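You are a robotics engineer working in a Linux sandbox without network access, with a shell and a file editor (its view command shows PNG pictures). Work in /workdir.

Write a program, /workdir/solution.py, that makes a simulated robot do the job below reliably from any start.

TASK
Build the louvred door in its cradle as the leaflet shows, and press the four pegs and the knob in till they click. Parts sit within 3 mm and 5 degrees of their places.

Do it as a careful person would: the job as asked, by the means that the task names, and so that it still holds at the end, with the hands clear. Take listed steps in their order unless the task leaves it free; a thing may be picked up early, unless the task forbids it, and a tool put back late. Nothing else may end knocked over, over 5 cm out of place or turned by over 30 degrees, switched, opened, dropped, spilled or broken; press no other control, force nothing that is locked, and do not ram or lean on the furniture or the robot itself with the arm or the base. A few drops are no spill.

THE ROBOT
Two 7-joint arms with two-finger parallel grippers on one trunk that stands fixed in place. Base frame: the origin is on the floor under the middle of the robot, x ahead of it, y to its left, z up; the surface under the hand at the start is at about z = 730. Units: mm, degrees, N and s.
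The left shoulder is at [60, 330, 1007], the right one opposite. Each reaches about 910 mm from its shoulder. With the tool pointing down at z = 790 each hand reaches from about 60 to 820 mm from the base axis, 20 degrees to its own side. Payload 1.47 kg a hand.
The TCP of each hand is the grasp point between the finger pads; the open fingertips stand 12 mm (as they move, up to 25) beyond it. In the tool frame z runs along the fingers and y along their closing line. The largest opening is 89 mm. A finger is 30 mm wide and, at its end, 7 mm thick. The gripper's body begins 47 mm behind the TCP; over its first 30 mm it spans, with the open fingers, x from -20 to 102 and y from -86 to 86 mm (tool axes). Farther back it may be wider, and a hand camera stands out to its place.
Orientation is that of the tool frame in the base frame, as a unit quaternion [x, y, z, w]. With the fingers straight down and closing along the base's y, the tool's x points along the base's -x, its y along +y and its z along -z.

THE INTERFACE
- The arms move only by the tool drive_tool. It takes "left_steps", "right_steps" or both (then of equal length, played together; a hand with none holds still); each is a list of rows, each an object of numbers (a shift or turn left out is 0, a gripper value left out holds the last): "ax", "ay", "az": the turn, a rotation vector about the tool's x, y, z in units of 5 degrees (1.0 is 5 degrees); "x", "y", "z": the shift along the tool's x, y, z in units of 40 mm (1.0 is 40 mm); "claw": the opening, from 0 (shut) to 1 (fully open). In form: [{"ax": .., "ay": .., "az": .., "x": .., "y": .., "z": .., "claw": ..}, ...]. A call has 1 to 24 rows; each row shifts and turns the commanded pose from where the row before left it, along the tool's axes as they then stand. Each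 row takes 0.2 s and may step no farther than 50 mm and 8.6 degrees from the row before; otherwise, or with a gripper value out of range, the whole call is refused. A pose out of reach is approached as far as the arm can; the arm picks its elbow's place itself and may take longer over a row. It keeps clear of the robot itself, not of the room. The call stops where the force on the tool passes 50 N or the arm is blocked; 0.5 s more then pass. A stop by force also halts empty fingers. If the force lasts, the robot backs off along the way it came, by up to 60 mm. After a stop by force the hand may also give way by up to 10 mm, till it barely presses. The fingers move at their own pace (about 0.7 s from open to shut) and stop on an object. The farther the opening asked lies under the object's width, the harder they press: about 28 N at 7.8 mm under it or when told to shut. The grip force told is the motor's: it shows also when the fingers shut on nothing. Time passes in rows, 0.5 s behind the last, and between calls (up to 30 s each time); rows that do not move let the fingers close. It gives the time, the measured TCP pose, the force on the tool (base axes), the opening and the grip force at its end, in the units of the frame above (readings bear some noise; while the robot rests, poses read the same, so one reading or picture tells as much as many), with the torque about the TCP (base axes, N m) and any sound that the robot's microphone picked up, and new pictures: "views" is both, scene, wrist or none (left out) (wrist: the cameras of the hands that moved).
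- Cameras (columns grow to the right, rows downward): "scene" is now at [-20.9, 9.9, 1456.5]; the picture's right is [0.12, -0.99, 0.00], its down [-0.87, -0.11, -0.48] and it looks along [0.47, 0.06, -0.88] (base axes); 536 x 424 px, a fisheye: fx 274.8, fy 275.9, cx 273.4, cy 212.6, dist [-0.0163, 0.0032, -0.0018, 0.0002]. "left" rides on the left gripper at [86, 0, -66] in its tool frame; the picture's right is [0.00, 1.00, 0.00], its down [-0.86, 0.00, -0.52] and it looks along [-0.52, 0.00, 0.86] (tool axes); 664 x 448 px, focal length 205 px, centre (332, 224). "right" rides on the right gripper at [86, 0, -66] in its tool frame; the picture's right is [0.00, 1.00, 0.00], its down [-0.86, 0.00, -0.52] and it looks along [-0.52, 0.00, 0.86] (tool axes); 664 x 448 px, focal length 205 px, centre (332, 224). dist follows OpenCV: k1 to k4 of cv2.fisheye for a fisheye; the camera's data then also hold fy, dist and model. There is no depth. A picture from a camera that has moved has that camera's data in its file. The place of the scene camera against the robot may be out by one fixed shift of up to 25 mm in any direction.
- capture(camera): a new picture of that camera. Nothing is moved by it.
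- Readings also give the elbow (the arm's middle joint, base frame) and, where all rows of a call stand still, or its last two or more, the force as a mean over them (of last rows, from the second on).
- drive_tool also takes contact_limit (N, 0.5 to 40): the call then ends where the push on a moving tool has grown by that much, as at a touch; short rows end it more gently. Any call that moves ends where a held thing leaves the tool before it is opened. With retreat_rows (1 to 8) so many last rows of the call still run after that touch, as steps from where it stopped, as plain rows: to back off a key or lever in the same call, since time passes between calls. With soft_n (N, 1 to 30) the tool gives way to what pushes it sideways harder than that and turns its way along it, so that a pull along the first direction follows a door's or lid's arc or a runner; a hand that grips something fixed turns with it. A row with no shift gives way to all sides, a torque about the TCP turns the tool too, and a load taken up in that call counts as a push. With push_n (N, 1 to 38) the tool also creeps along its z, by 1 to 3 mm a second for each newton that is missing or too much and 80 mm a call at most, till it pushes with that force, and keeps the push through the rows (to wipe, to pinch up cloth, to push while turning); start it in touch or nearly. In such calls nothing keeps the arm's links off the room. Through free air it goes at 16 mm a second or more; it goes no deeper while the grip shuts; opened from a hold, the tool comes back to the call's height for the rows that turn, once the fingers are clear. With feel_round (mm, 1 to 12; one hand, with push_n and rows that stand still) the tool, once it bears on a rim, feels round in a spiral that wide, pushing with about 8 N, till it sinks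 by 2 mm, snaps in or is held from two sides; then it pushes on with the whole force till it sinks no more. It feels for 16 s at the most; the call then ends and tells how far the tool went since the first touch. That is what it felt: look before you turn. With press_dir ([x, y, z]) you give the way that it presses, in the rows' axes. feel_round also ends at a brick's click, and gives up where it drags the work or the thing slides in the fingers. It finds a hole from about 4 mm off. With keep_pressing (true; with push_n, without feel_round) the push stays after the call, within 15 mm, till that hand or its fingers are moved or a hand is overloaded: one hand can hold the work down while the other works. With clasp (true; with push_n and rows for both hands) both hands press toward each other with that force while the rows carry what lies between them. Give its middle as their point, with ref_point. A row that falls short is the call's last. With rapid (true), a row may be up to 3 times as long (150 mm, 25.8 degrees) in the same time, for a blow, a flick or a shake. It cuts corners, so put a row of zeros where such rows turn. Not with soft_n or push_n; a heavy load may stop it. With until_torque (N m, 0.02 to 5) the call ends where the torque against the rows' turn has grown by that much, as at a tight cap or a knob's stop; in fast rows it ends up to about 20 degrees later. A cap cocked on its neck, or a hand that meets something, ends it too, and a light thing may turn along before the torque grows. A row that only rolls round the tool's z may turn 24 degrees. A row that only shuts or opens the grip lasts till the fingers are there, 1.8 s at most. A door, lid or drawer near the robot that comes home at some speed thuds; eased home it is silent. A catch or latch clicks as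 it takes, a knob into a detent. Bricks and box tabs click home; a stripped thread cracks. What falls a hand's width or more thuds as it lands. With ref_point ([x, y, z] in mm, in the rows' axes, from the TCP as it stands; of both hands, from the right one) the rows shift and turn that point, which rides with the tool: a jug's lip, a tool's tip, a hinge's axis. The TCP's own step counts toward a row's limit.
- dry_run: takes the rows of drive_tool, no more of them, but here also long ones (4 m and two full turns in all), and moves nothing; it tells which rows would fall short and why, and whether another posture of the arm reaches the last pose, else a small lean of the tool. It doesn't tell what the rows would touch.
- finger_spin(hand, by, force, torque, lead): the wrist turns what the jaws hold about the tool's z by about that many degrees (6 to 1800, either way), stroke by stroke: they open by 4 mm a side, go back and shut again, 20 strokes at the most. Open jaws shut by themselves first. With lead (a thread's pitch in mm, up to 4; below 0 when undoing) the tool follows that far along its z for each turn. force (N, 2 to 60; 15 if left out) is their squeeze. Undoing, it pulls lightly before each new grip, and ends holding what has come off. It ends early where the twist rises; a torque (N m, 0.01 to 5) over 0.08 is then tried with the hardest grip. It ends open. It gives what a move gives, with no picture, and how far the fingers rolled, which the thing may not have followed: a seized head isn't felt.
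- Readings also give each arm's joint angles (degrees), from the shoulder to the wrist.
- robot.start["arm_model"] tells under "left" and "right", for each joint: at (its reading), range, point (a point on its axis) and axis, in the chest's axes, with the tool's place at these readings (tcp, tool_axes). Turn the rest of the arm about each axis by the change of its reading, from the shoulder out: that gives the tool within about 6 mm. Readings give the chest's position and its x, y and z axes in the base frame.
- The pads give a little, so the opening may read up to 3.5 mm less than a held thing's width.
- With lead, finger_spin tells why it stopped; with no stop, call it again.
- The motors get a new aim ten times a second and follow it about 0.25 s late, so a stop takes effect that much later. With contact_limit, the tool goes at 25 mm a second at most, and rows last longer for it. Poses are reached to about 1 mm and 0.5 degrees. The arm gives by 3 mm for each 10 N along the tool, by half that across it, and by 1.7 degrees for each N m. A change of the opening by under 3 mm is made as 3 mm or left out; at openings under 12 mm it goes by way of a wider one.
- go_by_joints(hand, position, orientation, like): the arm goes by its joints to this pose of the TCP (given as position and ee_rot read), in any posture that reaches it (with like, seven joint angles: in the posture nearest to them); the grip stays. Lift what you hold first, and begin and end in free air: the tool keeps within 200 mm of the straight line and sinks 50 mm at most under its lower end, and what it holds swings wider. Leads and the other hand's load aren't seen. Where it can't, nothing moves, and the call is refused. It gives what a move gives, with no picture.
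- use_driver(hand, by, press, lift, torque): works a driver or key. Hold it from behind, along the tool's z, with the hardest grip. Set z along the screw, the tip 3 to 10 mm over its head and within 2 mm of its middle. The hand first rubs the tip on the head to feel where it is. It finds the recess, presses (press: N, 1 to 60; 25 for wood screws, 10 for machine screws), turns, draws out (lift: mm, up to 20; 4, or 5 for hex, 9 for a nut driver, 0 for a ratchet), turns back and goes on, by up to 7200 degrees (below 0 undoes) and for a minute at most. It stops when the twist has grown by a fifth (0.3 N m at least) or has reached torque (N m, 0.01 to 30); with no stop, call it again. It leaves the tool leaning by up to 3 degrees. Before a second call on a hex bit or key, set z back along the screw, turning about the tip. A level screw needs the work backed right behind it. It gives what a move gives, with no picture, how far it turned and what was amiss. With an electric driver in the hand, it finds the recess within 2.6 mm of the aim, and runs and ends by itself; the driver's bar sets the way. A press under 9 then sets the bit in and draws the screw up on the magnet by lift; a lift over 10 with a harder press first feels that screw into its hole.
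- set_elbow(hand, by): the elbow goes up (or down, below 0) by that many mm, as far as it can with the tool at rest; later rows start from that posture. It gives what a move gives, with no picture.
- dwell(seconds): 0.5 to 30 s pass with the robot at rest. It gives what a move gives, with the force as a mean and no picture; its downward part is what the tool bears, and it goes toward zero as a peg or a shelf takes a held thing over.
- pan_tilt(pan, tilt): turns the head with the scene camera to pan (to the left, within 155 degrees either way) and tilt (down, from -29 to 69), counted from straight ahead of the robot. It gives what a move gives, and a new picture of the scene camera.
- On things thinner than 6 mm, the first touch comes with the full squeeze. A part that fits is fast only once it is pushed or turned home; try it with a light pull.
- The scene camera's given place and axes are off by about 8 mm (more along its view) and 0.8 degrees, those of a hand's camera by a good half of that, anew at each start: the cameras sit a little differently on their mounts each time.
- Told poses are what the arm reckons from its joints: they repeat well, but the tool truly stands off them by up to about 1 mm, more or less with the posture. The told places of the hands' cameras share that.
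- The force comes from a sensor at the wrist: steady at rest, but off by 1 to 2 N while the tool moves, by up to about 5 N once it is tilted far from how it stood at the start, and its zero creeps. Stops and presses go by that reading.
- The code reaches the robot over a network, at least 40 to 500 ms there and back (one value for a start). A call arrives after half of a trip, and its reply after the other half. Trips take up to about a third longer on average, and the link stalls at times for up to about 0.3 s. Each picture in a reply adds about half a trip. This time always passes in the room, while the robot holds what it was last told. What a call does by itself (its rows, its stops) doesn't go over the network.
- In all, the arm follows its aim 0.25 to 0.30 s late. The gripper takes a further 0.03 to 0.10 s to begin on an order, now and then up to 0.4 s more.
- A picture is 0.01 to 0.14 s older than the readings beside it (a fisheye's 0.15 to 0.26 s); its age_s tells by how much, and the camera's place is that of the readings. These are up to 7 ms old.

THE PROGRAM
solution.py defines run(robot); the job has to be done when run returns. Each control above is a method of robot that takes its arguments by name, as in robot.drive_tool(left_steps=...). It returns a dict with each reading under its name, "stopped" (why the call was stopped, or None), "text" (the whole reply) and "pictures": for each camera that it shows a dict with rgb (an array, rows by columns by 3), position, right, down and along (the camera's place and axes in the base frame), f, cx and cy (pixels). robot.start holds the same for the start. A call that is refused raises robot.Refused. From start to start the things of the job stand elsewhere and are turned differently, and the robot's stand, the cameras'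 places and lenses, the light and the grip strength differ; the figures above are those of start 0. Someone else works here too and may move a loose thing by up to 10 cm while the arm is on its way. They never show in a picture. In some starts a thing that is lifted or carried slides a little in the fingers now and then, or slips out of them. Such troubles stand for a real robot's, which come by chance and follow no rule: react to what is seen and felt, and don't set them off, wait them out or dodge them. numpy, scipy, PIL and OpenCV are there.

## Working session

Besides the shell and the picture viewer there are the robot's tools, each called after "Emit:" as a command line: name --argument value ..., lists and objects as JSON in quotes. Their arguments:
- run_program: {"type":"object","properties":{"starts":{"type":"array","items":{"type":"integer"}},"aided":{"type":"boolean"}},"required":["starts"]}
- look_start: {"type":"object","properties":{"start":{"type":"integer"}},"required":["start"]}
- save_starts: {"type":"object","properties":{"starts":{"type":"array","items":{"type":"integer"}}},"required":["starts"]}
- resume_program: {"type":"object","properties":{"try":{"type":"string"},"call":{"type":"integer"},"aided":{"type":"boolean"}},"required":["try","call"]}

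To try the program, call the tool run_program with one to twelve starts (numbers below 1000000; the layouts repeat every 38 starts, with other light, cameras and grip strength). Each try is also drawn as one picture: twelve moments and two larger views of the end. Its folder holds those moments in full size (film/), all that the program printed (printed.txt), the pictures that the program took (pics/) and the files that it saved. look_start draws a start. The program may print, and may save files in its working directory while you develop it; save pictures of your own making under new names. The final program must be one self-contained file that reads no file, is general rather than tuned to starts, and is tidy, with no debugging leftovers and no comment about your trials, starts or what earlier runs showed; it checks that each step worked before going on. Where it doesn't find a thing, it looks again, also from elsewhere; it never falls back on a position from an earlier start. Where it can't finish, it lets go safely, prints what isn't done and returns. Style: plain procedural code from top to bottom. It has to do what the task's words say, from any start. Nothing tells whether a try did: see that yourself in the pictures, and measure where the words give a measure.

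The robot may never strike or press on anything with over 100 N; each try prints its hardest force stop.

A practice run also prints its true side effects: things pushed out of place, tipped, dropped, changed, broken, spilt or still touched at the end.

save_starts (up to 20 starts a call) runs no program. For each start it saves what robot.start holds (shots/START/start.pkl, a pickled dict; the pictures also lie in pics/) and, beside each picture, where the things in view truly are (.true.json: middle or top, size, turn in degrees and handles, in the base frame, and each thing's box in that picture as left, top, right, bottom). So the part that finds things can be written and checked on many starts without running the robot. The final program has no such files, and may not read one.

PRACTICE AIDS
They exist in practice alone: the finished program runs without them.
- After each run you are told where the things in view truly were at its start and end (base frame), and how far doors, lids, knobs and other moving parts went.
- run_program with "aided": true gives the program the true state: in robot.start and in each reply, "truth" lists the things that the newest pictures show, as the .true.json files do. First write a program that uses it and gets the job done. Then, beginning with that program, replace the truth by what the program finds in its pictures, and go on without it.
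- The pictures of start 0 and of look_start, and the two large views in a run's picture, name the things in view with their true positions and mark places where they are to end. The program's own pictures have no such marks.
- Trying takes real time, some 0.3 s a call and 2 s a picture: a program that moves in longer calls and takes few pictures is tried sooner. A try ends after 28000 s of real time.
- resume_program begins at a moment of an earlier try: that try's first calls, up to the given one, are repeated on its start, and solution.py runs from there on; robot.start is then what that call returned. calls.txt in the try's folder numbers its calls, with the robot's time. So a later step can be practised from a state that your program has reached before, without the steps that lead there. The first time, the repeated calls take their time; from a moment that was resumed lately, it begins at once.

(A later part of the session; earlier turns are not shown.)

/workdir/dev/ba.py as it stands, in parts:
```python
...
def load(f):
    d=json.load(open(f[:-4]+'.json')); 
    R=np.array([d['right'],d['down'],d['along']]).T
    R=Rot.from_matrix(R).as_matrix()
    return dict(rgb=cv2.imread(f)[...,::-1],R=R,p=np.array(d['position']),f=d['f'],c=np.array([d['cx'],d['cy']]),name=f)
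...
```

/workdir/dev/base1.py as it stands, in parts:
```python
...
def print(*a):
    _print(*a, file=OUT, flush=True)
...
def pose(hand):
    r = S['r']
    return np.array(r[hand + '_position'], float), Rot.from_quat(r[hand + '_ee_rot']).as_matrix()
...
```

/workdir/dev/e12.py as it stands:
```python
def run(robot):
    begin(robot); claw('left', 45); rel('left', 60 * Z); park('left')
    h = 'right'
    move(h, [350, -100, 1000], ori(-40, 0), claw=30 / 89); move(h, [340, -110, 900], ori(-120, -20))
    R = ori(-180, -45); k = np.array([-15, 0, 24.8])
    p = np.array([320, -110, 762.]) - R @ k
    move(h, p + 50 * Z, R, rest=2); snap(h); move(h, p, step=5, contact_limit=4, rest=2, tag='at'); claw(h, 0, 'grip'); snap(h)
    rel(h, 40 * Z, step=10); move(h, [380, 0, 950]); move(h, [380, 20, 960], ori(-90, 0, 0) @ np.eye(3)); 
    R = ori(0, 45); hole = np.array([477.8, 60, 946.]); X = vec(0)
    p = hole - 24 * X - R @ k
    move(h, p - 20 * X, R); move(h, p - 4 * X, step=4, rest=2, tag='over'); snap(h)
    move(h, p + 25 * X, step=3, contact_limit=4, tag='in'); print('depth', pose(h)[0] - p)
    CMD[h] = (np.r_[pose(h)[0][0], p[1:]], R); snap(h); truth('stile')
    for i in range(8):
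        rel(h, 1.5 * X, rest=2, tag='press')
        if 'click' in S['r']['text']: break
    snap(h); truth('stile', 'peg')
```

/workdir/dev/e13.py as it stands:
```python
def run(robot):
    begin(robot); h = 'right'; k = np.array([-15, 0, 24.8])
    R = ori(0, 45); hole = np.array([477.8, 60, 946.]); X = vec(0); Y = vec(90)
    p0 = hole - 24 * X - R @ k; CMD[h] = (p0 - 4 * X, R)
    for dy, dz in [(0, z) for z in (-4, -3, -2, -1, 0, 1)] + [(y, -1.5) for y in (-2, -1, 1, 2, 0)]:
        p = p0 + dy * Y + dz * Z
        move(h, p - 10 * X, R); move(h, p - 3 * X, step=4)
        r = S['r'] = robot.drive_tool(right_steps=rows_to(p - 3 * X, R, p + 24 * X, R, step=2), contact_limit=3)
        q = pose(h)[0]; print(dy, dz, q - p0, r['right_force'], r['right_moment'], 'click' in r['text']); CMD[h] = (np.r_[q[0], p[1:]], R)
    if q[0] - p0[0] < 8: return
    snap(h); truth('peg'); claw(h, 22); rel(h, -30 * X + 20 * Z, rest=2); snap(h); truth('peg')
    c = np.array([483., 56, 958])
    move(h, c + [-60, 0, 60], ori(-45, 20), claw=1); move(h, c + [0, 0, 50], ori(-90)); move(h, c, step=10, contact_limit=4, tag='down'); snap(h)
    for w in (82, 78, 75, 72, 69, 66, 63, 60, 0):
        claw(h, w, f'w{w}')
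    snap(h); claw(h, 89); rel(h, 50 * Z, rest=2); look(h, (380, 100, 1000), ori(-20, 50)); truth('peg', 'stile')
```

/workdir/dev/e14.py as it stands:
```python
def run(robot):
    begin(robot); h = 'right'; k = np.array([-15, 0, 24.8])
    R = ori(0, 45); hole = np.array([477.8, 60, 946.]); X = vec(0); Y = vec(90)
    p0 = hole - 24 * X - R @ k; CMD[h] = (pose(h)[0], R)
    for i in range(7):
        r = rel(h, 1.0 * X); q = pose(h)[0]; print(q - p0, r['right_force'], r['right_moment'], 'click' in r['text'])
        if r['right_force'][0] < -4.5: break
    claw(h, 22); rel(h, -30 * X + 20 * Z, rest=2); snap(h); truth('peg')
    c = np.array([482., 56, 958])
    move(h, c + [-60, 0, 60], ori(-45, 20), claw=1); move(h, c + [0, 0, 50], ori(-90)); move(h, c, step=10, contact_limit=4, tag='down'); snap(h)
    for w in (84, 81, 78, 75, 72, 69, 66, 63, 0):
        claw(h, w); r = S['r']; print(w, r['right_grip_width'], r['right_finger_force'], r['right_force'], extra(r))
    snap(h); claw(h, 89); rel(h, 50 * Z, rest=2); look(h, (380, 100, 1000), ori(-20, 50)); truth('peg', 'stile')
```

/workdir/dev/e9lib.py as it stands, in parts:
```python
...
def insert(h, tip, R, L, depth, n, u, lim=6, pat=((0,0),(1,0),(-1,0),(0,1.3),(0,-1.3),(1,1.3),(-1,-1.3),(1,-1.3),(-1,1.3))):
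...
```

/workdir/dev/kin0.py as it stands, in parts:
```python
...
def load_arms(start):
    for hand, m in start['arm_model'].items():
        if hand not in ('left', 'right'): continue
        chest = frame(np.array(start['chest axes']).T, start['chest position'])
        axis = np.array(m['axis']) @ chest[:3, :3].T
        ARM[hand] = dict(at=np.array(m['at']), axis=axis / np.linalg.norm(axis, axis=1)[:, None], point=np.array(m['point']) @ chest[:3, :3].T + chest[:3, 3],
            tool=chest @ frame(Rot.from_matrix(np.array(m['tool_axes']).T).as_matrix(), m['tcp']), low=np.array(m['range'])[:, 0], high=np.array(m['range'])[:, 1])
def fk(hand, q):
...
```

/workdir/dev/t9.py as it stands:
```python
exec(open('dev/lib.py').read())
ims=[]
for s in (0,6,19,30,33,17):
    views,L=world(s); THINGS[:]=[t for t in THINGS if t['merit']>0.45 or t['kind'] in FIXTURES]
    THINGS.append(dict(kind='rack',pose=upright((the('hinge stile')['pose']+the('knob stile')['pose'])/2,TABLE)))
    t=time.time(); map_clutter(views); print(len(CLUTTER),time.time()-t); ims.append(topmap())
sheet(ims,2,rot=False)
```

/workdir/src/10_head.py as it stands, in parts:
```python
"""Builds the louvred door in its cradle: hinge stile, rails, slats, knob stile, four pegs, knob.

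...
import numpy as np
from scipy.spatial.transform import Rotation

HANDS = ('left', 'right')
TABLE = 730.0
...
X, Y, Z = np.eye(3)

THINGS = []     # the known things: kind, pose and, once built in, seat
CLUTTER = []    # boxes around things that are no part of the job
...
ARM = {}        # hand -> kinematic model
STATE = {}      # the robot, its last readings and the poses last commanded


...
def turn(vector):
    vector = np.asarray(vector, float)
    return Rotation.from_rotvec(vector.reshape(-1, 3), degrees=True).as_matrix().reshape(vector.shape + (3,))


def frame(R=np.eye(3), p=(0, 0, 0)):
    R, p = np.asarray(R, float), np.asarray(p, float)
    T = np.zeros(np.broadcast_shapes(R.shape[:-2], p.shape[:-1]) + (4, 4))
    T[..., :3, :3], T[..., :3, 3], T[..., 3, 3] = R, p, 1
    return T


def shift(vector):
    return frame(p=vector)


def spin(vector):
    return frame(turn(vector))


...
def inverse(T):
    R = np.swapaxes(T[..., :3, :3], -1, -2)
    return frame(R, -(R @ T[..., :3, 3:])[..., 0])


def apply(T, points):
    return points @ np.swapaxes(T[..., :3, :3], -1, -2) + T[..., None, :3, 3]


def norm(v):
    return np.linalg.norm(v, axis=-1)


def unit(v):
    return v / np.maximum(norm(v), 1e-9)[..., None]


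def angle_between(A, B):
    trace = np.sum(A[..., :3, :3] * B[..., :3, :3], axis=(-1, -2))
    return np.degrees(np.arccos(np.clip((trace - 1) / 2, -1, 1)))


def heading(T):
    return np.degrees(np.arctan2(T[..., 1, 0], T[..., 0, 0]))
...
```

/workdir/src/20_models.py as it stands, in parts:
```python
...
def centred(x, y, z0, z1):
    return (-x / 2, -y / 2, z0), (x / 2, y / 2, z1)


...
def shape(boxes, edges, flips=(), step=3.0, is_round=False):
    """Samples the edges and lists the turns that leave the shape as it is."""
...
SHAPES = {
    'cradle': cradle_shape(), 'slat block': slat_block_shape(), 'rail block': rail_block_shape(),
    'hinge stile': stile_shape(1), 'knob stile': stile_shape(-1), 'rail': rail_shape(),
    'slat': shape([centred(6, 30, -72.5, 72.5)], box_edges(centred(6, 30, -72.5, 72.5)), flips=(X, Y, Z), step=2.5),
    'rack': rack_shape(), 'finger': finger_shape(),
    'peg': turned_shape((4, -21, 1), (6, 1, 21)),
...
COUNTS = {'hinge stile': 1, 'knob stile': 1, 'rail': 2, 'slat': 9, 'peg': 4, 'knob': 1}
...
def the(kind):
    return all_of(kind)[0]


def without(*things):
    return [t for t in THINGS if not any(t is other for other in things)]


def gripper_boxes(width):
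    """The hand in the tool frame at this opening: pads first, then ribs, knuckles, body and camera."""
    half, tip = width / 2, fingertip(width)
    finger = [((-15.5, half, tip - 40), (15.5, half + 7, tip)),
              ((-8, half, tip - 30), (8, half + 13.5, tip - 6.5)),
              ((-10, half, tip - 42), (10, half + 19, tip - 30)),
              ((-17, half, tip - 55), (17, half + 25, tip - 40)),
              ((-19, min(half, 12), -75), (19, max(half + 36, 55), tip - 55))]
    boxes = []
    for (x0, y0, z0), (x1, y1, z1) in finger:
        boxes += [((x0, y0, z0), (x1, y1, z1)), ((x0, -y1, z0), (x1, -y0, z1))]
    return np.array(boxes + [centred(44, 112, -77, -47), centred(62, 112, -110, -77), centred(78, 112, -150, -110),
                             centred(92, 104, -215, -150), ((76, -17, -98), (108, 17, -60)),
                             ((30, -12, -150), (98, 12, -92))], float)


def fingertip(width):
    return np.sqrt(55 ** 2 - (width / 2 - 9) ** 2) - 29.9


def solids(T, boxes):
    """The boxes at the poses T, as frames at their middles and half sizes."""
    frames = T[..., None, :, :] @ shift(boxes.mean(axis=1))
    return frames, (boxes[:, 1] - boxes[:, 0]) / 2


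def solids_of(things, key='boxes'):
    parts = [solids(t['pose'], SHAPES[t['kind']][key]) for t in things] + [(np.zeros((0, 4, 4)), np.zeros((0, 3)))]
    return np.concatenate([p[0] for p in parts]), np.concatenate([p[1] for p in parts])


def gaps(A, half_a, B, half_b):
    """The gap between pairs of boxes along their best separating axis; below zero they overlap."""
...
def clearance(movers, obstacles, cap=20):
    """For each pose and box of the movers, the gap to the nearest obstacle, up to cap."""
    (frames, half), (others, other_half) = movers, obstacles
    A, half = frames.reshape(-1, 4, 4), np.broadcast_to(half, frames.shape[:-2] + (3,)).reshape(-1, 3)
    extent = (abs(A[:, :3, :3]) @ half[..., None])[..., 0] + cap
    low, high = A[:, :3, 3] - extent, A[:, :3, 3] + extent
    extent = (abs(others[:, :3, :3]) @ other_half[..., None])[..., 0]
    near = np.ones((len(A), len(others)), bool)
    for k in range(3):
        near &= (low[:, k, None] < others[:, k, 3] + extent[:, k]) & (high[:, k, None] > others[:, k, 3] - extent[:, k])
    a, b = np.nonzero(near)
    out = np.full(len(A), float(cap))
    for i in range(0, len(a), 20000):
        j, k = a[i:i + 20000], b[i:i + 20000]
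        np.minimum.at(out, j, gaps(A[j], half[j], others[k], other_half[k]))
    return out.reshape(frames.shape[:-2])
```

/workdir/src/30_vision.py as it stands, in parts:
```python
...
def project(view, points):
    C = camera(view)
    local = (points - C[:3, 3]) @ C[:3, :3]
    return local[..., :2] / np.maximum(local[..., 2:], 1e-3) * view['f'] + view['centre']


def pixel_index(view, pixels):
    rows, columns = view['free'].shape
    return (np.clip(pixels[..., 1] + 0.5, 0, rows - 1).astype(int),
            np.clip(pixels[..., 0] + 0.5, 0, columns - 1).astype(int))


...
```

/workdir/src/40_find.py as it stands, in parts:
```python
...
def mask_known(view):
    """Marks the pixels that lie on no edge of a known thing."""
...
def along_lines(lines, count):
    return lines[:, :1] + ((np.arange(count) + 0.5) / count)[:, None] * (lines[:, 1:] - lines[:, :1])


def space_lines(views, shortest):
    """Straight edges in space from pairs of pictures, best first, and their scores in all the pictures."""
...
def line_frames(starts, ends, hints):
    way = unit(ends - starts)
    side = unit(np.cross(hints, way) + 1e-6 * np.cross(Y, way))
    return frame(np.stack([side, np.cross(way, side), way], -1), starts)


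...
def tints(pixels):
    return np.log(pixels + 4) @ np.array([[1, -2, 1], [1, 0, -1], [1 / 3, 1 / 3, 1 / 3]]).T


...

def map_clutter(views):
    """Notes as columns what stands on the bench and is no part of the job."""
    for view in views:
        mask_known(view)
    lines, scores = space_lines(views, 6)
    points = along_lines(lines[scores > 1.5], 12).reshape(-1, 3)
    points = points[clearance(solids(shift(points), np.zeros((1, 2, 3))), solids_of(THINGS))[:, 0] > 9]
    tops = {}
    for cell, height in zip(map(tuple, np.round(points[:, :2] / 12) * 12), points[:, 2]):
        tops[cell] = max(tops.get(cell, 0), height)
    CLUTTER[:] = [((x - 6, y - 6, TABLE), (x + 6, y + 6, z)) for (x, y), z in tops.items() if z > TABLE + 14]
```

View /workdir/viz/a.png

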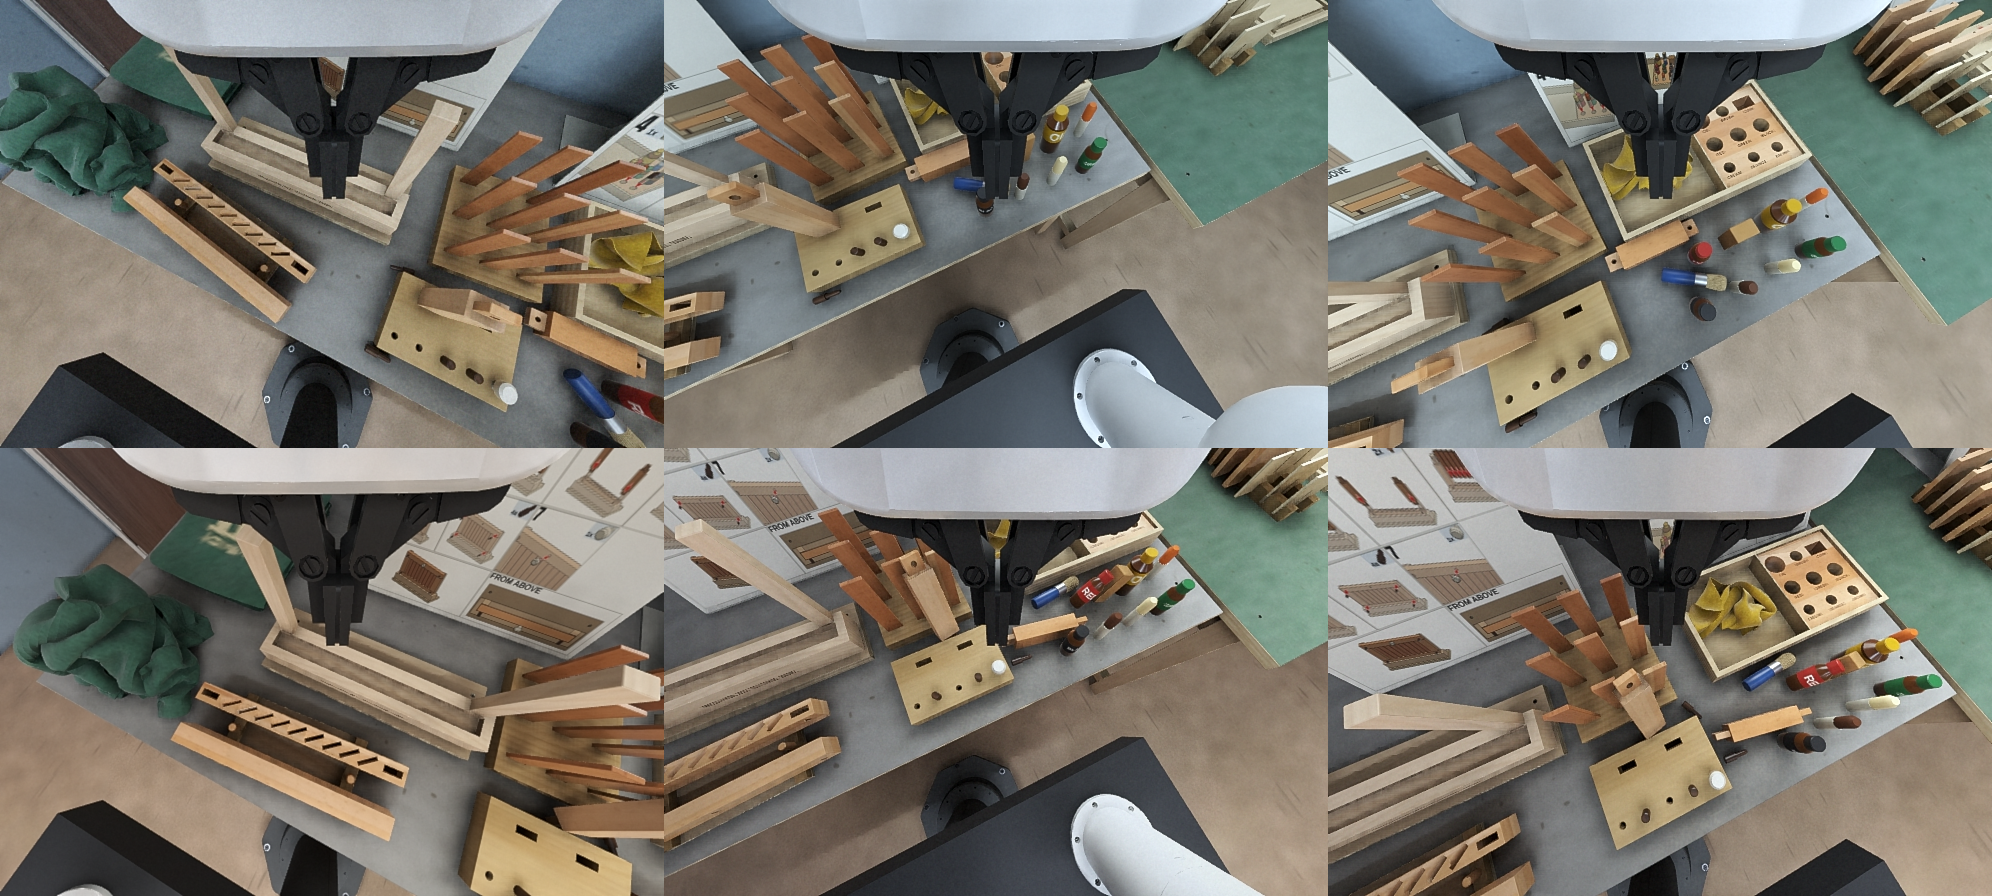

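```bash
cd /workdir; python - <<'E'
import re
s=open('src/40_find.py').read()
i=s.index('def map_clutter')
s=s[:i]+'''def bare_bench(view):
    """Marks the pixels that show nothing but the bench, lit or in shadow."""
    redness, warmth, brightness = np.moveaxis(tints(cv2.blur(view['image'], (3, 3))) - GREY[view['hand']], -1, 0)
    grey = (abs(redness) < 0.1) & (abs(warmth) < 0.17) & (brightness > -0.9) & (brightness < 0.3) & view['free']
    return cv2.erode(grey.astype(np.uint8), np.ones((5, 5))) > 0


def map_clutter(views):
    """Notes as columns what stands on the bench and is no part of the job."""
    for view in views:
        mask_known(view)
    lines, scores = space_lines(views, 6)
    points = along_lines(lines[scores > 1.5], 12).reshape(-1, 3)
    columns = along_lines(np.stack([points, points * (1, 1, 0) + TABLE * Z], 1), 8)
    seen_through = sum(bare_bench(view)[pixel_index(view, project(view, columns))] for view in views).sum(1)
    to_known = clearance(solids(shift(columns), np.zeros((1, 2, 3))), solids_of(THINGS))[..., 0]
    points = points[(seen_through < 2) & (to_known[:, 0] > 9) & (to_known.min(1) > 4) & (points[:, 2] > TABLE + 14)]
    tops = {}
    for cell, height in zip(map(tuple, np.round(points[:, :2] / 8) * 8), points[:, 2]):
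        tops[cell] = max(tops.get(cell, 0), height)
    CLUTTER[:] = [((x - 4, y - 4, TABLE), (x + 4, y + 4, z)) for (x, y), z in tops.items()]
'''
open('src/40_find.py','w').write(s)
E
python dev/t9.py; python - <<'E'
import pickle,numpy as np
np.set_printoptions(precision=1,suppress=True)
s=pickle.load(open('/workdir/shots/0/start.pkl','rb'))
for h in ('left','right'):
    m=s['arm_model'][h]; print(h,m['at'],m['tcp']); print(np.c_[np.array(m['point']),np.array(m['axis'])*10,m['range']])
print(s.keys())
E
grep -n "contact_limit" dev/e13.py dev/e14.py dev/e15.py dev/e12.py | cut -c1-260
```

```text
1290 1.9728760719299316
1696 2.577918529510498
922 1.9083948135375977
906 2.1664185523986816
1519 2.2577364444732666
672 1.8579907417297363
left [40.9, -8.65, -11.96, 112.11, -1.87, 76.38, -150.51] [445.1, 125.8, 45.0]
[[  60.   330.     0.     0.     0.   -10.  -175.   175. ]
 [  60.   330.     0.     6.5    7.6    0.  -116.   118. ]
 [  26.7  358.8  289.7    1.1   -1.    -9.9 -175.   175. ]
 [  72.2  333.8  297.4    4.9    8.7   -0.3   -3.   181. ]
 [ 379.   163.   291.9   -8.5    4.8    2.4 -175.   175. ]
 [ 379.   163.   291.9    4.9    8.7    0.   -95.   178. ]
 [ 445.1  125.7  194.8    0.    -0.    10.  -175.   175. ]]
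right [60.27, -24.14, -21.96, 119.65, -8.87, 83.01, -138.89] [367.7, -134.3, 74.8]
[[  60.  -330.     0.     0.     0.    10.  -175.   175. ]
 [  60.  -330.     0.    -8.7    5.     0.  -116.   118. ]
 [   0.6 -434.   267.4   -2.    -3.6    9.1 -175.   175. ]
 [  39.7 -405.2  287.3   -6.4    7.6    1.5   -3.   181. ]
 [ 310.5 -184.3  321.6    7.5    6.5   -1.2 -175.   175. ]
 [ 310.5 -184.3  321.6   -6.6    7.5   -0.   -95.   178. ]
 [ 367.7 -134.3  224.6    0.    -0.   -10.  -175.   175. ]]
dict_keys(['stopped', 'text', 'clock', 'left_position', 'left_ee_rot', 'left_force', 'left_moment', 'left_grip_width', 'left_finger_force', 'left_joint angles', 'left_elbow', 'right_position', 'right_ee_rot', 'right_force', 'right_moment', 'right_grip_width', 'right_finger_force', 'right_joint angles', 'right_elbow', 'chest position', 'chest axes', 'head pan, tilt', 'pictures', 'arm_model'])
dev/e13.py:8:        r = S['r'] = robot.drive_tool(right_steps=rows_to(p - 3 * X, R, p + 24 * X, R, step=2), contact_limit=3)
dev/e13.py:13:    move(h, c + [-60, 0, 60], ori(-45, 20), claw=1); move(h, c + [0, 0, 50], ori(-90)); move(h, c, step=10, contact_limit=4, tag='down'); snap(h)
dev/e14.py:10:    move(h, c + [-60, 0, 60], ori(-45, 20), claw=1); move(h, c + [0, 0, 50], ori(-90)); move(h, c, step=10, contact_limit=4, tag='down'); snap(h)
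dev/e15.py:8:        r = S['r'] = S['robot'].drive_tool(**{h + '_steps': rows_to(c - 3 * X, R, c + depth * X, R, step=2)}, contact_limit=4)
dev/e15.py:19:    move(h, p + 30 * Z, R, rest=2); snap(h); move(h, p - 4 * Z, step=3, contact_limit=3, tag='table'); print('corner', pose(h)[0] + R @ k)
dev/e15.py:28:    move(h, c - 30 * R[:, 2]); move(h, c, step=5, contact_limit=4, tag='in')
dev/e15.py:34:    move(h, p + 60 * Z, R, rest=2); snap(h); move(h, p, step=5, contact_limit=4, rest=2, tag='at'); claw(h, 0, 'grip'); q, Q = pose(h); tip = Q.T @ (np.array([320, -186, 750.]) - q)
dev/e15.py:38:    move(h, [420, 150, 1000], ori(-45, 20), claw=1); c = np.array([481, 205, 966.]); move(h, c + 25 * Z, ori(-90)); move(h, c, step=10, contact_limit=4, tag='down'); snap(h)
dev/e12.py:7:    move(h, p + 50 * Z, R, rest=2); snap(h); move(h, p, step=5, contact_limit=4, rest=2, tag='at'); claw(h, 0, 'grip'); snap(h)
dev/e12.py:12:    move(h, p + 25 * X, step=3, contact_limit=4, tag='in'); print('depth', pose(h)[0] - p)
```

View /workdir/viz/a.png

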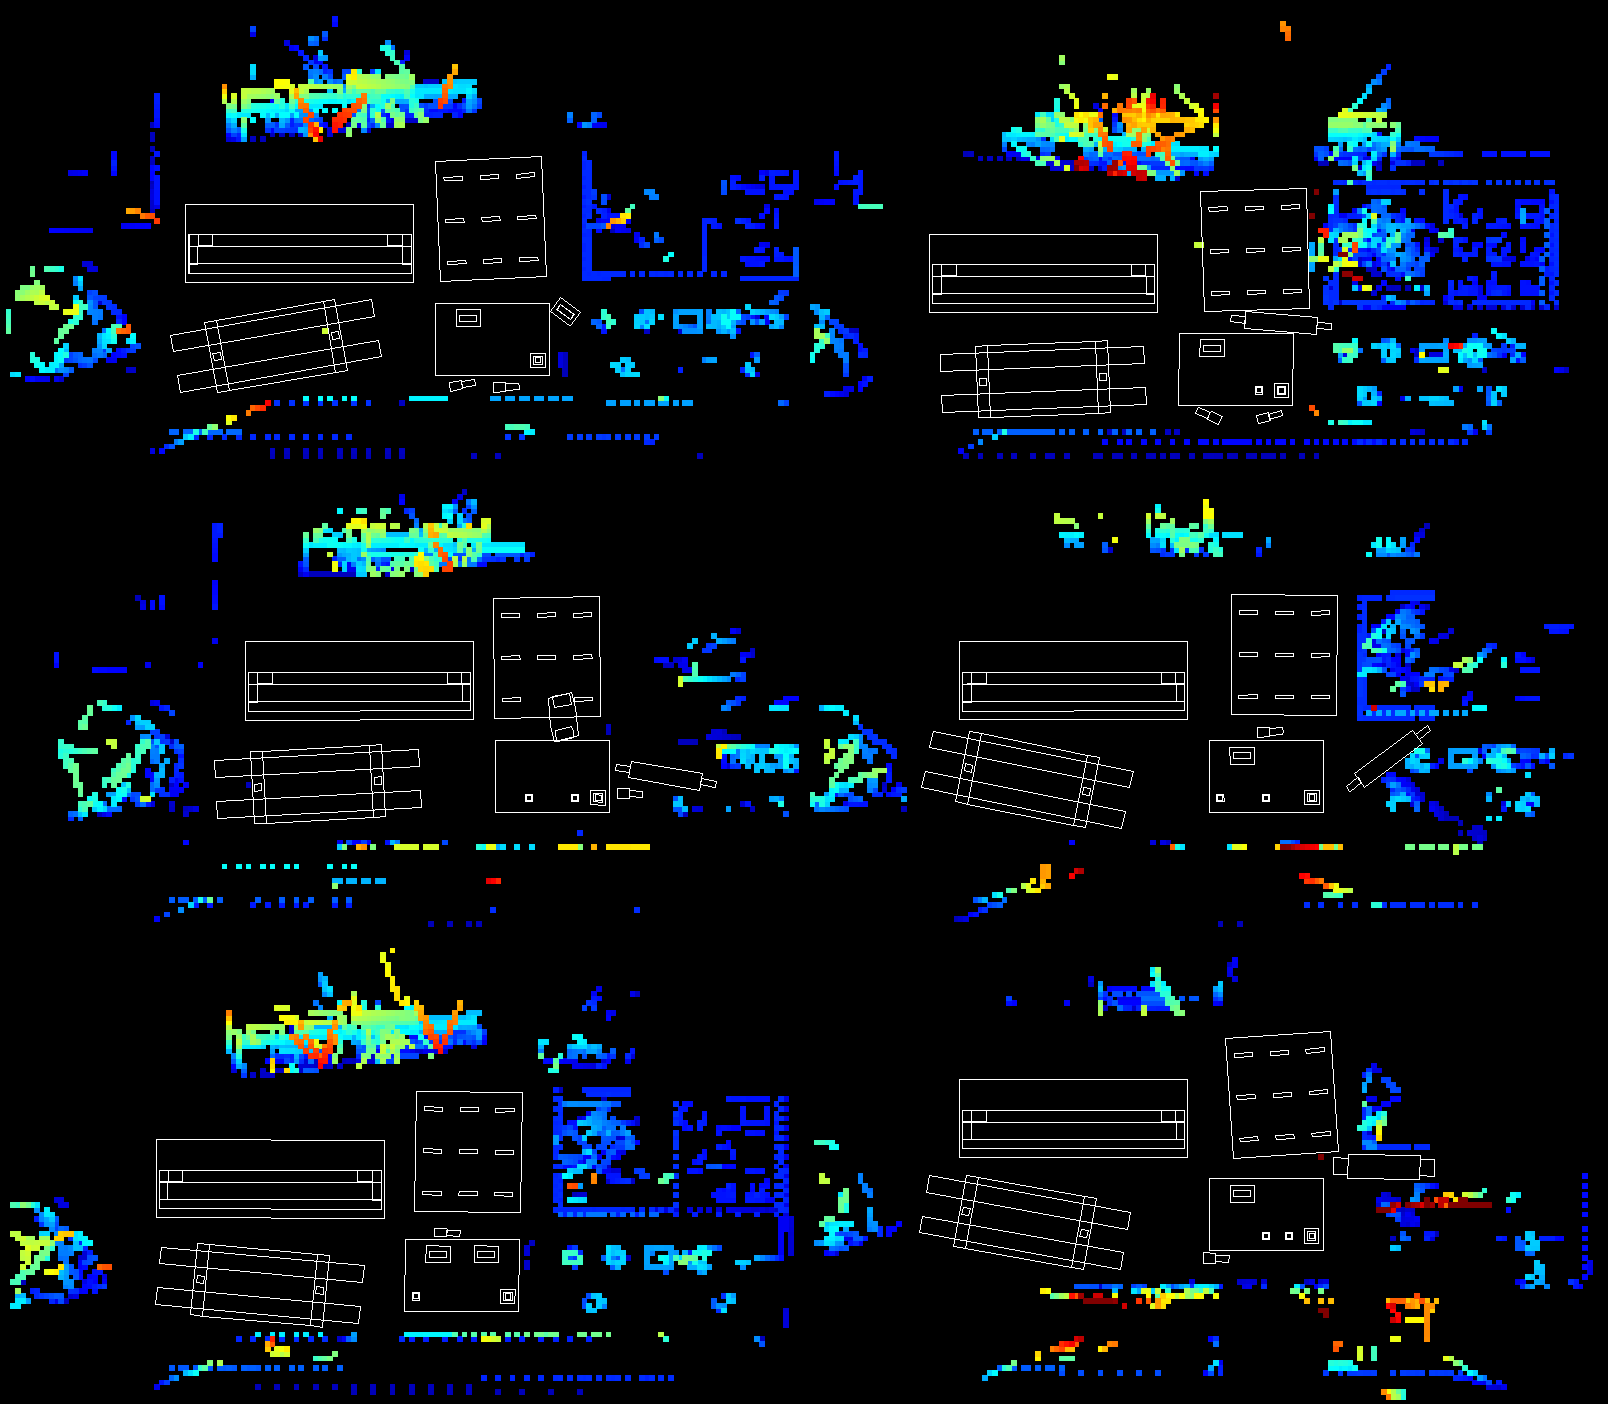

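```bash
cd /workdir; python - <<'E'
s=open('src/10_head.py').read()
s=s.replace('''from scipy.spatial.transform import Rotation
''','''from scipy.sparse.csgraph import dijkstra
from scipy.spatial.transform import Rotation
''')
s=s.replace('''THINGS = []     # the known things: kind, pose and, once built in, seat''','''THINGS = []     # the known things: kind and pose, with grip while held and seat once built in''')
s=s.replace('''STATE = {}      # the robot, its last readings and the poses last commanded
''','''GRASPS = {}     # kind of part -> the ways to hold it
STATE = {}      # the robot and its last readings
RANDOM = np.random.default_rng(0)


class Trouble(Exception):
    """A step did not go as planned."""
''')
s=s.replace('''def frame(R=np.eye(3)''','''def turn_of(R):
    return Rotation.from_matrix(R).as_rotvec(degrees=True)


def frame(R=np.eye(3)''')
s=s.replace('''def angle_between(A, B):
    trace = np.sum(A[..., :3, :3] * B[..., :3, :3], axis=(-1, -2))
    return np.degrees(np.arccos(np.clip((trace - 1) / 2, -1, 1)))


''','')
open('src/10_head.py','w').write(s)
s=open('src/20_models.py').read()
s=s.replace('''    frames = T[..., None, :, :] @ shift(boxes.mean(axis=1))
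    return frames, (boxes[:, 1] - boxes[:, 0]) / 2
''','''    return T[..., None, :, :] @ shift(boxes.mean(axis=-2)), (boxes[..., 1, :] - boxes[..., 0, :]) / 2


def joined(parts):
    frames, halves = zip(*parts)
    return np.concatenate(frames, -3), np.concatenate(halves, -2)
''')
s=s.replace('''    parts = [solids(t['pose'], SHAPES[t['kind']][key]) for t in things] + [(np.zeros((0, 4, 4)), np.zeros((0, 3)))]
    return np.concatenate([p[0] for p in parts]), np.concatenate([p[1] for p in parts])
''','''    return joined([solids(t['pose'], SHAPES[t['kind']][key]) for t in things] + [solids(np.eye(4), np.zeros((0, 2, 3)))])
''')
i=s.index("    extent = (abs(A[:, :3, :3]) @ half")
s=s[:i]+'''    extent = (abs(A[:, :3, :3]) @ half[..., None])[..., 0] + cap
    other_extent = (abs(others[:, :3, :3]) @ other_half[..., None])[..., 0]
    low, high = others[:, :3, 3] - other_extent, others[:, :3, 3] + other_extent
    out = np.full(len(A), float(cap))
    for first in range(0, len(A), 1000):
        lows, highs = (A[first:first + 1000, :3, 3] + side * extent[first:first + 1000] for side in (-1, 1))
        near = np.flatnonzero(np.all((low < highs.max(0)) & (high > lows.min(0)), axis=1))
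        a, b = np.nonzero(np.all([(lows[:, k, None] < high[near, k]) & (highs[:, k, None] > low[near, k]) for k in range(3)], axis=0))
        np.minimum.at(out, first + a, gaps(A[first + a], half[first + a], others[near[b]], other_half[near[b]]))
    return out.reshape(frames.shape[:-2])
'''
s=s.replace("centred(92, 104, -215, -150)","centred(92, 104, -295, -150)")
open('src/20_models.py','w').write(s)
s=open('src/40_find.py').read()
s=s.replace('''    points = points[(seen_through < 2) & (to_known[:, 0] > 9) & (to_known.min(1) > 4) & (points[:, 2] > TABLE + 14)]
''','''    on_bench = (points[:, 0] > the('rail block')['pose'][0, 3] - 80) & (points[:, 2] > TABLE + 14)
    points = points[on_bench & (seen_through < 2) & (to_known[:, 0] > 9) & (to_known.min(1) > 4)]
''')
s=s.replace('''np.round(points[:, :2] / 8) * 8), points''','''np.round(points[:, :2] / 10) * 10), points''')
open('src/40_find.py','w').write(s)
E
cat > src/50_plan.py <<'E'


# ---------------------------------------------------------------- arms and paths

ROOM = np.array([((150, -900, 600), (1100, 900, TABLE)), ((-200, -470, 600), (180, 470, 765)), centred(100, 100, 765, 1500),
                 ((-15, 255, 765), (135, 405, 1080)), ((-15, -405, 765), (135, -255, 1080))], float)
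JOINT_RANGE = np.array([[-165, -75, -165, 40, -166, -85, -168], [165, 105, 165, 170, 166, 150, 168]])


def load_arms(start):
    chest = frame(np.array(start['chest axes']).T, start['chest position'])
    for hand in HANDS:
        at, axis, point, tcp, axes = (np.array(start['arm_model'][hand][key]) for key in ('at', 'axis', 'point', 'tcp', 'tool_axes'))
        ARM[hand] = dict(at=at, axis=unit(axis @ chest[:3, :3].T), point=apply(chest, point),
                         tool=chest @ frame(turn(turn_of(axes.T)), tcp))


def reading(hand, name):
    return np.array(STATE['readings'][f'{hand}_{name}'], float)


def tool_pose(hand):
    return frame(Rotation.from_quat(reading(hand, 'ee_rot')).as_matrix(), reading(hand, 'position'))


def other(hand):
    return HANDS[1 - HANDS.index(hand)]


def held():
    return [t for t in THINGS if 'grip' in t]


def forward(hand, q):
    """For rows of joint angles: the tool's pose, each joint's axis and a point on that axis."""
    arm = ARM[hand]
    R = turn((q - arm['at'])[..., None] * arm['axis'])
    joints = frame(R, arm['point'] - (R @ arm['point'][..., None])[..., 0])
    links = np.stack(list(itertools.accumulate(joints.swapaxes(0, 1), np.matmul)), 1)
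    axes = (links[..., :3, :3] @ arm['axis'][..., None])[..., 0]
    return links[:, -1] @ arm['tool'], axes, apply(links, arm['point'][:, None])[:, :, 0]


def solve(hand, goals, q, rounds, lever=300):
    """Joint angles near q that bring the tool to the goals, and what is left of the way, in mm at that lever."""
    for _ in range(rounds):
        tool, axes, points = forward(hand, q)
        turns = np.radians(turn_of(goals[:, :3, :3] @ tool[:, :3, :3].swapaxes(1, 2)))
        error = np.c_[goals[:, :3, 3] - tool[:, :3, 3], lever * turns]
        J = np.concatenate([np.cross(axes, tool[:, None, :3, 3] - points), lever * axes], 2)
        step = np.degrees(J @ np.linalg.solve(J.swapaxes(1, 2) @ J + 300 * np.eye(6), error[..., None]))[..., 0]
        q = q + step * 25 / np.maximum(abs(step).max(1, keepdims=True), 25)
        q[:, 3] = np.clip(q[:, 3], *JOINT_RANGE[:, 3])
    return q, norm(error)


def arm_solids(hand, q):
    """The boxes of hand, forearm and load for rows of joint angles."""
    tool, _, points = forward(hand, q)
    parts = [solids(tool, gripper_boxes(float(reading(hand, 'grip_width')))),
             solids(line_frames(points[:, 3], points[:, 4], Z), np.array([centred(100, 100, 0, 400)]))]
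    return joined(parts + [solids(tool @ t['grip'], SHAPES[t['kind']]['boxes']) for t in held() if t['hand'] == hand])


def hard_solids(*ignored):
    return joined([solids_of(without(*ignored, *held())), solids(np.eye(4), ROOM)])


def clutter_solids():
    return solids(np.eye(4), np.reshape(CLUTTER, (-1, 2, 3)))


def strain(q):
    """A cost for postures that are twisted, near a joint's end or with the wrist straight."""
    margin = np.minimum(q - JOINT_RANGE[0], JOINT_RANGE[1] - q)
    cost = np.exp(-np.maximum(margin, 0) / 7).sum(1) * 3 + np.exp(-(q[:, 5] / 15) ** 2) + (q[:, 2] / 60) ** 2 + (q[:, 4] / 120) ** 2
    return np.where(margin.min(1) >= 0, cost, np.inf)


def postures(hand, legs):
    """For each series of tool poses, the easiest posture in which to begin it, and its cost."""
    shoulder, way = ARM[hand]['point'][0], ARM[hand]['axis'][0, 2]
    wrist = apply(legs[:, 0], -247 * Z[None])[:, 0] - shoulder
    seeds = np.array([[-swivel, 0, swivel, 100, 0, 70, roll] for swivel in (0, -40, 40) for roll in (-90, 90)], float)
    q = (seeds + way * np.degrees(np.arctan2(wrist[:, 1], wrist[:, 0]))[:, None, None] * np.eye(7)[0]).reshape(-1, 7)
    goals = legs.repeat(len(seeds), 0)
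    q = first = (solve(hand, goals[:, 0], q, 22)[0] + 180) % 360 - 180
    cost = np.zeros(len(q))
    for k in range(legs.shape[1]):
        q, error = solve(hand, goals[:, k], q, 5)
        cost = np.maximum(cost, np.where(error < 1, strain(q), np.inf))
        forearm = [part[..., 16:17, :, :] if part.ndim > 2 else part[16:17] for part in arm_solids(hand, q)]
        cost += np.where(clearance(forearm, hard_solids())[:, 0] < 12, np.inf, 0)
    cost = (cost + abs(first - reading(hand, 'joint angles')).max(1) / 400).reshape(len(legs), -1)
    return first.reshape(len(legs), -1, 7)[np.arange(len(legs)), cost.argmin(1)], cost.min(1)


def waypoints(hand, ends, scatter):
    """Postures above and behind the direct way between two postures."""
    lifts = np.array([(0, 0, 45), (0, 0, 100), (0, 0, 170), (-60, 0, 30), (-60, 0, 130), (-130, 0, 80)])
    q = (ends[0] + np.array([0, 0.3, 0.7, 1])[:, None] * (ends[1] - ends[0])).repeat(len(lifts), 0)
    goals = shift(np.tile(lifts, (4, 1)) + RANDOM.normal(0, scatter, (len(q), 3))) @ forward(hand, q)[0]
    q = solve(hand, goals, q, 10, 80)[0]
    return q[np.isfinite(strain(q))]


def find_path(hand, goal):
    """The postures through which to go by joints, so that arm and load keep clear of everything."""
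    ends = np.array([reading(hand, 'joint angles'), goal])
    frames, half = arm_solids(other(hand), reading(other(hand), 'joint angles')[None])
    avoid = joined([hard_solids(), clutter_solids(), (frames[0], half + 10)])
    end_solids = arm_solids(hand, ends)
    end_gaps, nodes = clearance(end_solids, avoid), ends

    def is_free(q, margin):
        movers, places = arm_solids(hand, q), forward(hand, q)[0][:, :3, 3]
        gone = norm(movers[0][:, None, :, :3, 3] - end_solids[0][..., :3, 3])
        needed = np.minimum(margin, (end_gaps - 1.5 + gone * (margin - 6) / 80).min(1))
        bulge = norm(places - np.linspace(places[0], places[-1], len(q))).max()
        sink = places[[0, -1], 2].min() - places[:, 2].min()
        return bulge < 160 and sink < 35 and np.all(clearance(movers, avoid) >= needed)

    for margin, scatter in ((18, 0), (16, 40), (12, 60), (9, 80), (6, 80)):
        nodes = np.concatenate([nodes, waypoints(hand, ends, scatter)])
        nodes = np.array([q for k, q in enumerate(nodes) if k < 2 or is_free(q[None], margin)])
        turns = abs(nodes[:, None] - nodes)
        costs, passed = 1.3 + turns.max(2) / 55 + turns.sum(2) / 400, set()
        for _ in range(150):
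            before, route = dijkstra(costs, indices=0, return_predecessors=True)[1], [1]
            while route[0] > 0:
                route.insert(0, before[route[0]])
            if route[0] < 0:
                break
            for a, b in set(zip(route, route[1:])) - passed:
                if not is_free(np.linspace(nodes[a], nodes[b], int(turns[a, b].max() / 1.5) + 3), margin):
                    costs[a, b] = costs[b, a] = np.inf
                    break
                passed.add((a, b))
            else:
                return nodes[route[1:]]
    raise Trouble('no free path')


# ---------------------------------------------------------------- grasps

# For each kind: how deep it sits in its seat, how deep it is pushed before it is let go, and with what force.
FITS = {'hinge stile': (11.3, 11.3, 7), 'knob stile': (24, 24, 9), 'rail': (24, 13, 6), 'slat': (18, 9, 6),
        'peg': (22, 14, 4.5), 'knob': (10, 8, 4.5)}
HOVER, LIFT, STAND_OFF = 60, 38, 11
SIDEWAYS = frame(np.array([Z, X, Y]).T)


def grip_sites(kind):
    """Pairs of faces to hold a part by, as frames with y along the closing line, half sizes and contact points."""
    model, sites = SHAPES[kind], []
    for box in model['boxes'][-1:] if model['round'] else model['boxes']:
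        for axes in [SIDEWAYS] if 'stile' in kind else [np.eye(4), spin(90 * Z)][:2 - model['round']]:
            half = abs((box[1] - box[0]) @ axes[:3, :3]) / 2
            across = [0] if model['round'] else np.arange(1 - half[0], half[0], 2)
            points = list(itertools.product(across, [0], np.arange(1 - half[2], half[2], 2)))
            sites.append((shift(box.mean(0)) @ axes, half, np.array(points), 18 if model['round'] else 4))
    if kind == 'peg':
        sites.append((spin(90 * X), np.array([6, 21, 6]), np.array([[1.5, 0, 0], [-1.5, 0, 0]]), 40))
    return sites


def grasps_of(kind):
    """The ways to hold a part: tool poses in its frame, with widths, openings, contact points and costs."""
    if kind not in GRASPS:
        found, own = [], solids(np.eye(4), SHAPES[kind]['boxes'])
        for site, (hx, hy, hz), points, weight in grip_sites(kind):
            for tilt in range(0, 91, 15):
                across, along = 15.5 * turn(tilt * Z)[:2, 0]
                leads = {9, 12, 15, 22, 30, 42, 2 * hz - 3, 2 * hz - 1.2} if hz < 100 else set()
                leads = [lead for lead in leads if lead < 45] + [hz + along] * int(hz > 30)
                sinks = {hx - 1.2, hx - 4, 9 - hx, 1, 8, 15.5, round(2 * across - 2, 1)}
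                tips = frame(turn((180 + tilt) * Y), [(across - sink, 0, hz - lead + along) for lead in leads for sink in sinks])
                local = apply(inverse(tips), points)
                touch = (abs(local[..., 0]) < 14) & (local[..., 2] < -1.5) & (local[..., 2] > -36)
                for tip, contact in zip(tips, touch):
                    if contact.sum() * weight < 60:
                        continue
                    middle = points[contact].mean(0)
                    spread = np.sqrt(np.mean(norm(points[contact] - middle) ** 2))
                    cost = 30 / np.sqrt(contact.sum() * weight) + 3 / (1 + spread) + abs(apply(inverse(tip), middle[None])[0, 0]) / 20
                    for mirror, side, room in itertools.product((0 * X, X, Y, Z), (0, 180), (8, 3.5)):
                        mirrored = site @ spin(180 * mirror)
                        tool = mirrored @ tip @ spin(side * Z) @ shift(-fingertip(2 * hy) * Z)
                        found.append((tool, 2 * hy, 2 * (hy + room), apply(mirrored, middle[None])[0], cost + 4 / room))
        grasps = dict(zip(('tool', 'width', 'opening', 'contact', 'cost'), map(np.array, zip(*found))))
        gaps_to_part = clearance(hand_solids(grasps['tool'], grasps['width'] + 3), own)
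        fine = (gaps_to_part[:, :6].min(1) > 1) & (gaps_to_part[:, 6:].min(1) > 4)
        for back in (15, 30):
            fine &= clearance(hand_solids(grasps['tool'] @ shift(-back * Z), grasps['opening']), own).min(1) > 2
        GRASPS[kind] = {key: value[fine] for key, value in grasps.items()}
    return GRASPS[kind]


def hand_solids(tools, widths):
    distinct_widths, index = np.unique(np.broadcast_to(widths, len(tools)), return_inverse=True)
    return solids(tools, np.reshape([gripper_boxes(width) for width in distinct_widths], (-1, 16, 2, 3))[index])


def risk(stops, hard):
    """A cost for bringing the hand to a series of stops, each given as tool poses and openings."""
    shape_of_all, clutter = stops[0][0].shape[:-2], clutter_solids()
    tilt = np.degrees(np.arccos(np.clip(-stops[0][0][..., 2, 2], -1, 1))).ravel()
    worst = np.where(tilt < 92, 0, np.inf)
    for tools, widths in stops:
        live = np.flatnonzero(np.isfinite(worst))
        boxes = hand_solids(tools.reshape(-1, 4, 4)[live], np.broadcast_to(widths, shape_of_all).ravel()[live])
        gap = clearance(boxes, hard, 14)
        fingers, body = gap[:, :4].min(1), gap[:, 4:].min(1)
        free = (fingers > 0.3) & (body > 2.5)
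        to_clutter = clearance((boxes[0][free], boxes[1][free]), clutter, 14).min(1)
        cost = 2 * np.exp(-fingers[free] / 2) + 5 * np.exp(-body[free] / 4) + 5 * np.exp(-np.maximum(to_clutter, -6) / 5)
        worst[live[free]], worst[live[~free]] = np.maximum(worst[live[free]], cost), np.inf
    return (worst + (tilt / 60) ** 2).reshape(shape_of_all)


def backed(tools, distance):
    return tools @ shift(-distance * Z)


def equivalents(kind, pose):
    """The poses that a part cannot be told from; a round one is rolled with its x or z axis upward first."""
    if not SHAPES[kind]['round']:
        return pose @ SHAPES[kind]['flips']
    roll = np.degrees(np.arctan2(pose[2, 1], pose[2, 0]))
    return pose @ spin((roll + np.arange(0, 360, 15))[:, None] * Z)


def sagging(kind, grasps, poses):
    """A cost for holding a part off its middle, for each grasp and pose of the part."""
    volume = np.prod(SHAPES[kind]['boxes'][:, 1] - SHAPES[kind]['boxes'][:, 0], axis=1).sum()
    return norm((poses[:, :3, :3] @ grasps['contact'].T)[:, :2].transpose(2, 0, 1)) * volume / 6e6


def letting_go(width):
    return np.maximum(12.2, width + 6)


def pick_options(part, grasps):
    """For each grasp and each equivalent pose of the part: the tool poses of the pick and their cost."""
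    poses = equivalents(part['kind'], part['pose'])[:None if SHAPES[part['kind']]['round'] else 1]
    tools, opening = poses @ grasps['tool'][:, None], grasps['opening'][:, None]
    stops = [(backed(tools, back), opening) for back in (0, 20, HOVER)] + [(tools, grasps['width'][:, None])]
    cost = risk(stops, hard_solids(part)) + sagging(part['kind'], grasps, poses)
    return np.stack([backed(tools, HOVER), tools, shift(LIFT * Z) @ tools], 2), cost


def mouth_pose(berth, kind):
    """The pose of a part that is about to enter a berth, and the direction out of it."""
    base = berth['owner']['pose']
    way = base[:3, :3] @ berth['way']
    return shift(berth['depth'] * way) @ base @ berth['pose'], way


def place_options(part, grasps, berths):
    """For each grasp and each way into the berths: the tool poses of the placing and their cost."""
    kind, legs, costs = part['kind'], [], []
    for berth in berths:
        mouth, way = mouth_pose(berth, kind)
        poses = equivalents(kind, mouth)
        tools, opening = poses @ grasps['tool'][:, None], letting_go(grasps['width'])[:, None]
        before, inside = shift(STAND_OFF * way) @ tools, shift(-berth['push'] * way) @ tools
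        stops = [(backed(inside, back), opening) for back in (0, 20, HOVER)] + [(before, grasps['width'][:, None])]
        sight = unit(poses[:, :3, 3] - (tools @ CAMERA)[..., :3, 3]) @ way
        costs.append(risk(stops, hard_solids(part)) + sagging(kind, grasps, poses) + 1.5 * (1 + sight) * (berth['depth'] > 0))
        legs.append(np.stack([before, inside, backed(inside, HOVER)], 2))
    return np.concatenate(legs, 1), np.concatenate(costs, 1)


def stretch(hand, legs):
    """A quick guess at the cost of reaching tool poses."""
    distance = norm(backed(legs, 247)[..., :3, 3] - ARM[hand]['point'][0]).max(-1)
    return np.where(distance < 715, np.exp((distance - 690) / 40), np.inf)


def plan_transfer(part, berths, hands=HANDS):
    """The best hand and grasp that can both pick a part and put it into one of the berths, or None."""
    grasps = grasps_of(part['kind'])
    picks, pick_costs = pick_options(part, grasps)
    usable = np.isfinite(pick_costs.min(1))
    grasps, picks, pick_costs = {key: value[usable] for key, value in grasps.items()}, picks[usable], pick_costs[usable]
    places, place_costs = place_options(part, grasps, berths)
    turned = np.unique(grasps['tool'][:, :3, :3].round(2) + 0, axis=0, return_inverse=True)[1].ravel()
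    best = None
    for hand in hands:
        total = (grasps['cost'][:, None] + pick_costs + stretch(hand, picks))[:, :, None] + (place_costs + stretch(hand, places))[:, None]
        g, i, j = np.unravel_index(np.argsort(total, axis=None)[:np.isfinite(total).sum()], total.shape)
        if not len(g):
            continue
        chosen = np.sort(np.unique(np.c_[turned[g], i, j][:20000], axis=0, return_index=True)[1])[:80]
        g, i, j = g[chosen], i[chosen], j[chosen]
        q, effort = postures(hand, np.concatenate([picks[g, i], places[g, j]]))
        change = abs(q[:len(g)] - q[len(g):]).max(1) / 300 + 0.6 * (hand != STATE.get('working', hand))
        cost = total[g, i, j] + effort[:len(g)] + effort[len(g):] + change
        k = cost.argmin()
        if cost[k] < (best['cost'] if best else np.inf):
            best = dict(part=part, hand=hand, posture=q[k], cost=cost[k], tool=inverse(part['pose']) @ picks[g[k], i[k], 1],
                        width=grasps['width'][g[k]], opening=grasps['opening'][g[k]], place=places[g[k], j[k], 0])
    return best
E
cat > dev/p1.py <<'E'
exec(open('dev/lib.py').read())
for k in COUNTS:
    t=time.time(); g=grasps_of(k); print(k,len(g['cost']),round(time.time()-t,1),np.unique(g['width'],return_counts=True),g['cost'].min())
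E
python dev/p1.py
```

```text
hinge stile 264 0.1 (array([28.]), array([264])) 1.7286883561094954
knob stile 264 0.1 (array([28.]), array([264])) 1.7286883561094954
rail 13222 2.2 (array([10., 28., 28., 40.]), array([3818, 3600, 2028, 3776])) 1.6914664142116753
slat 5328 0.4 (array([ 6., 30.]), array([3824, 1504])) 1.8383298330795337
peg 3560 0.3 (array([12., 42.]), array([2184, 1376])) 3.18087072561273
knob 2000 0.2 (array([24.]), array([2000])) 3.537386354243376
```

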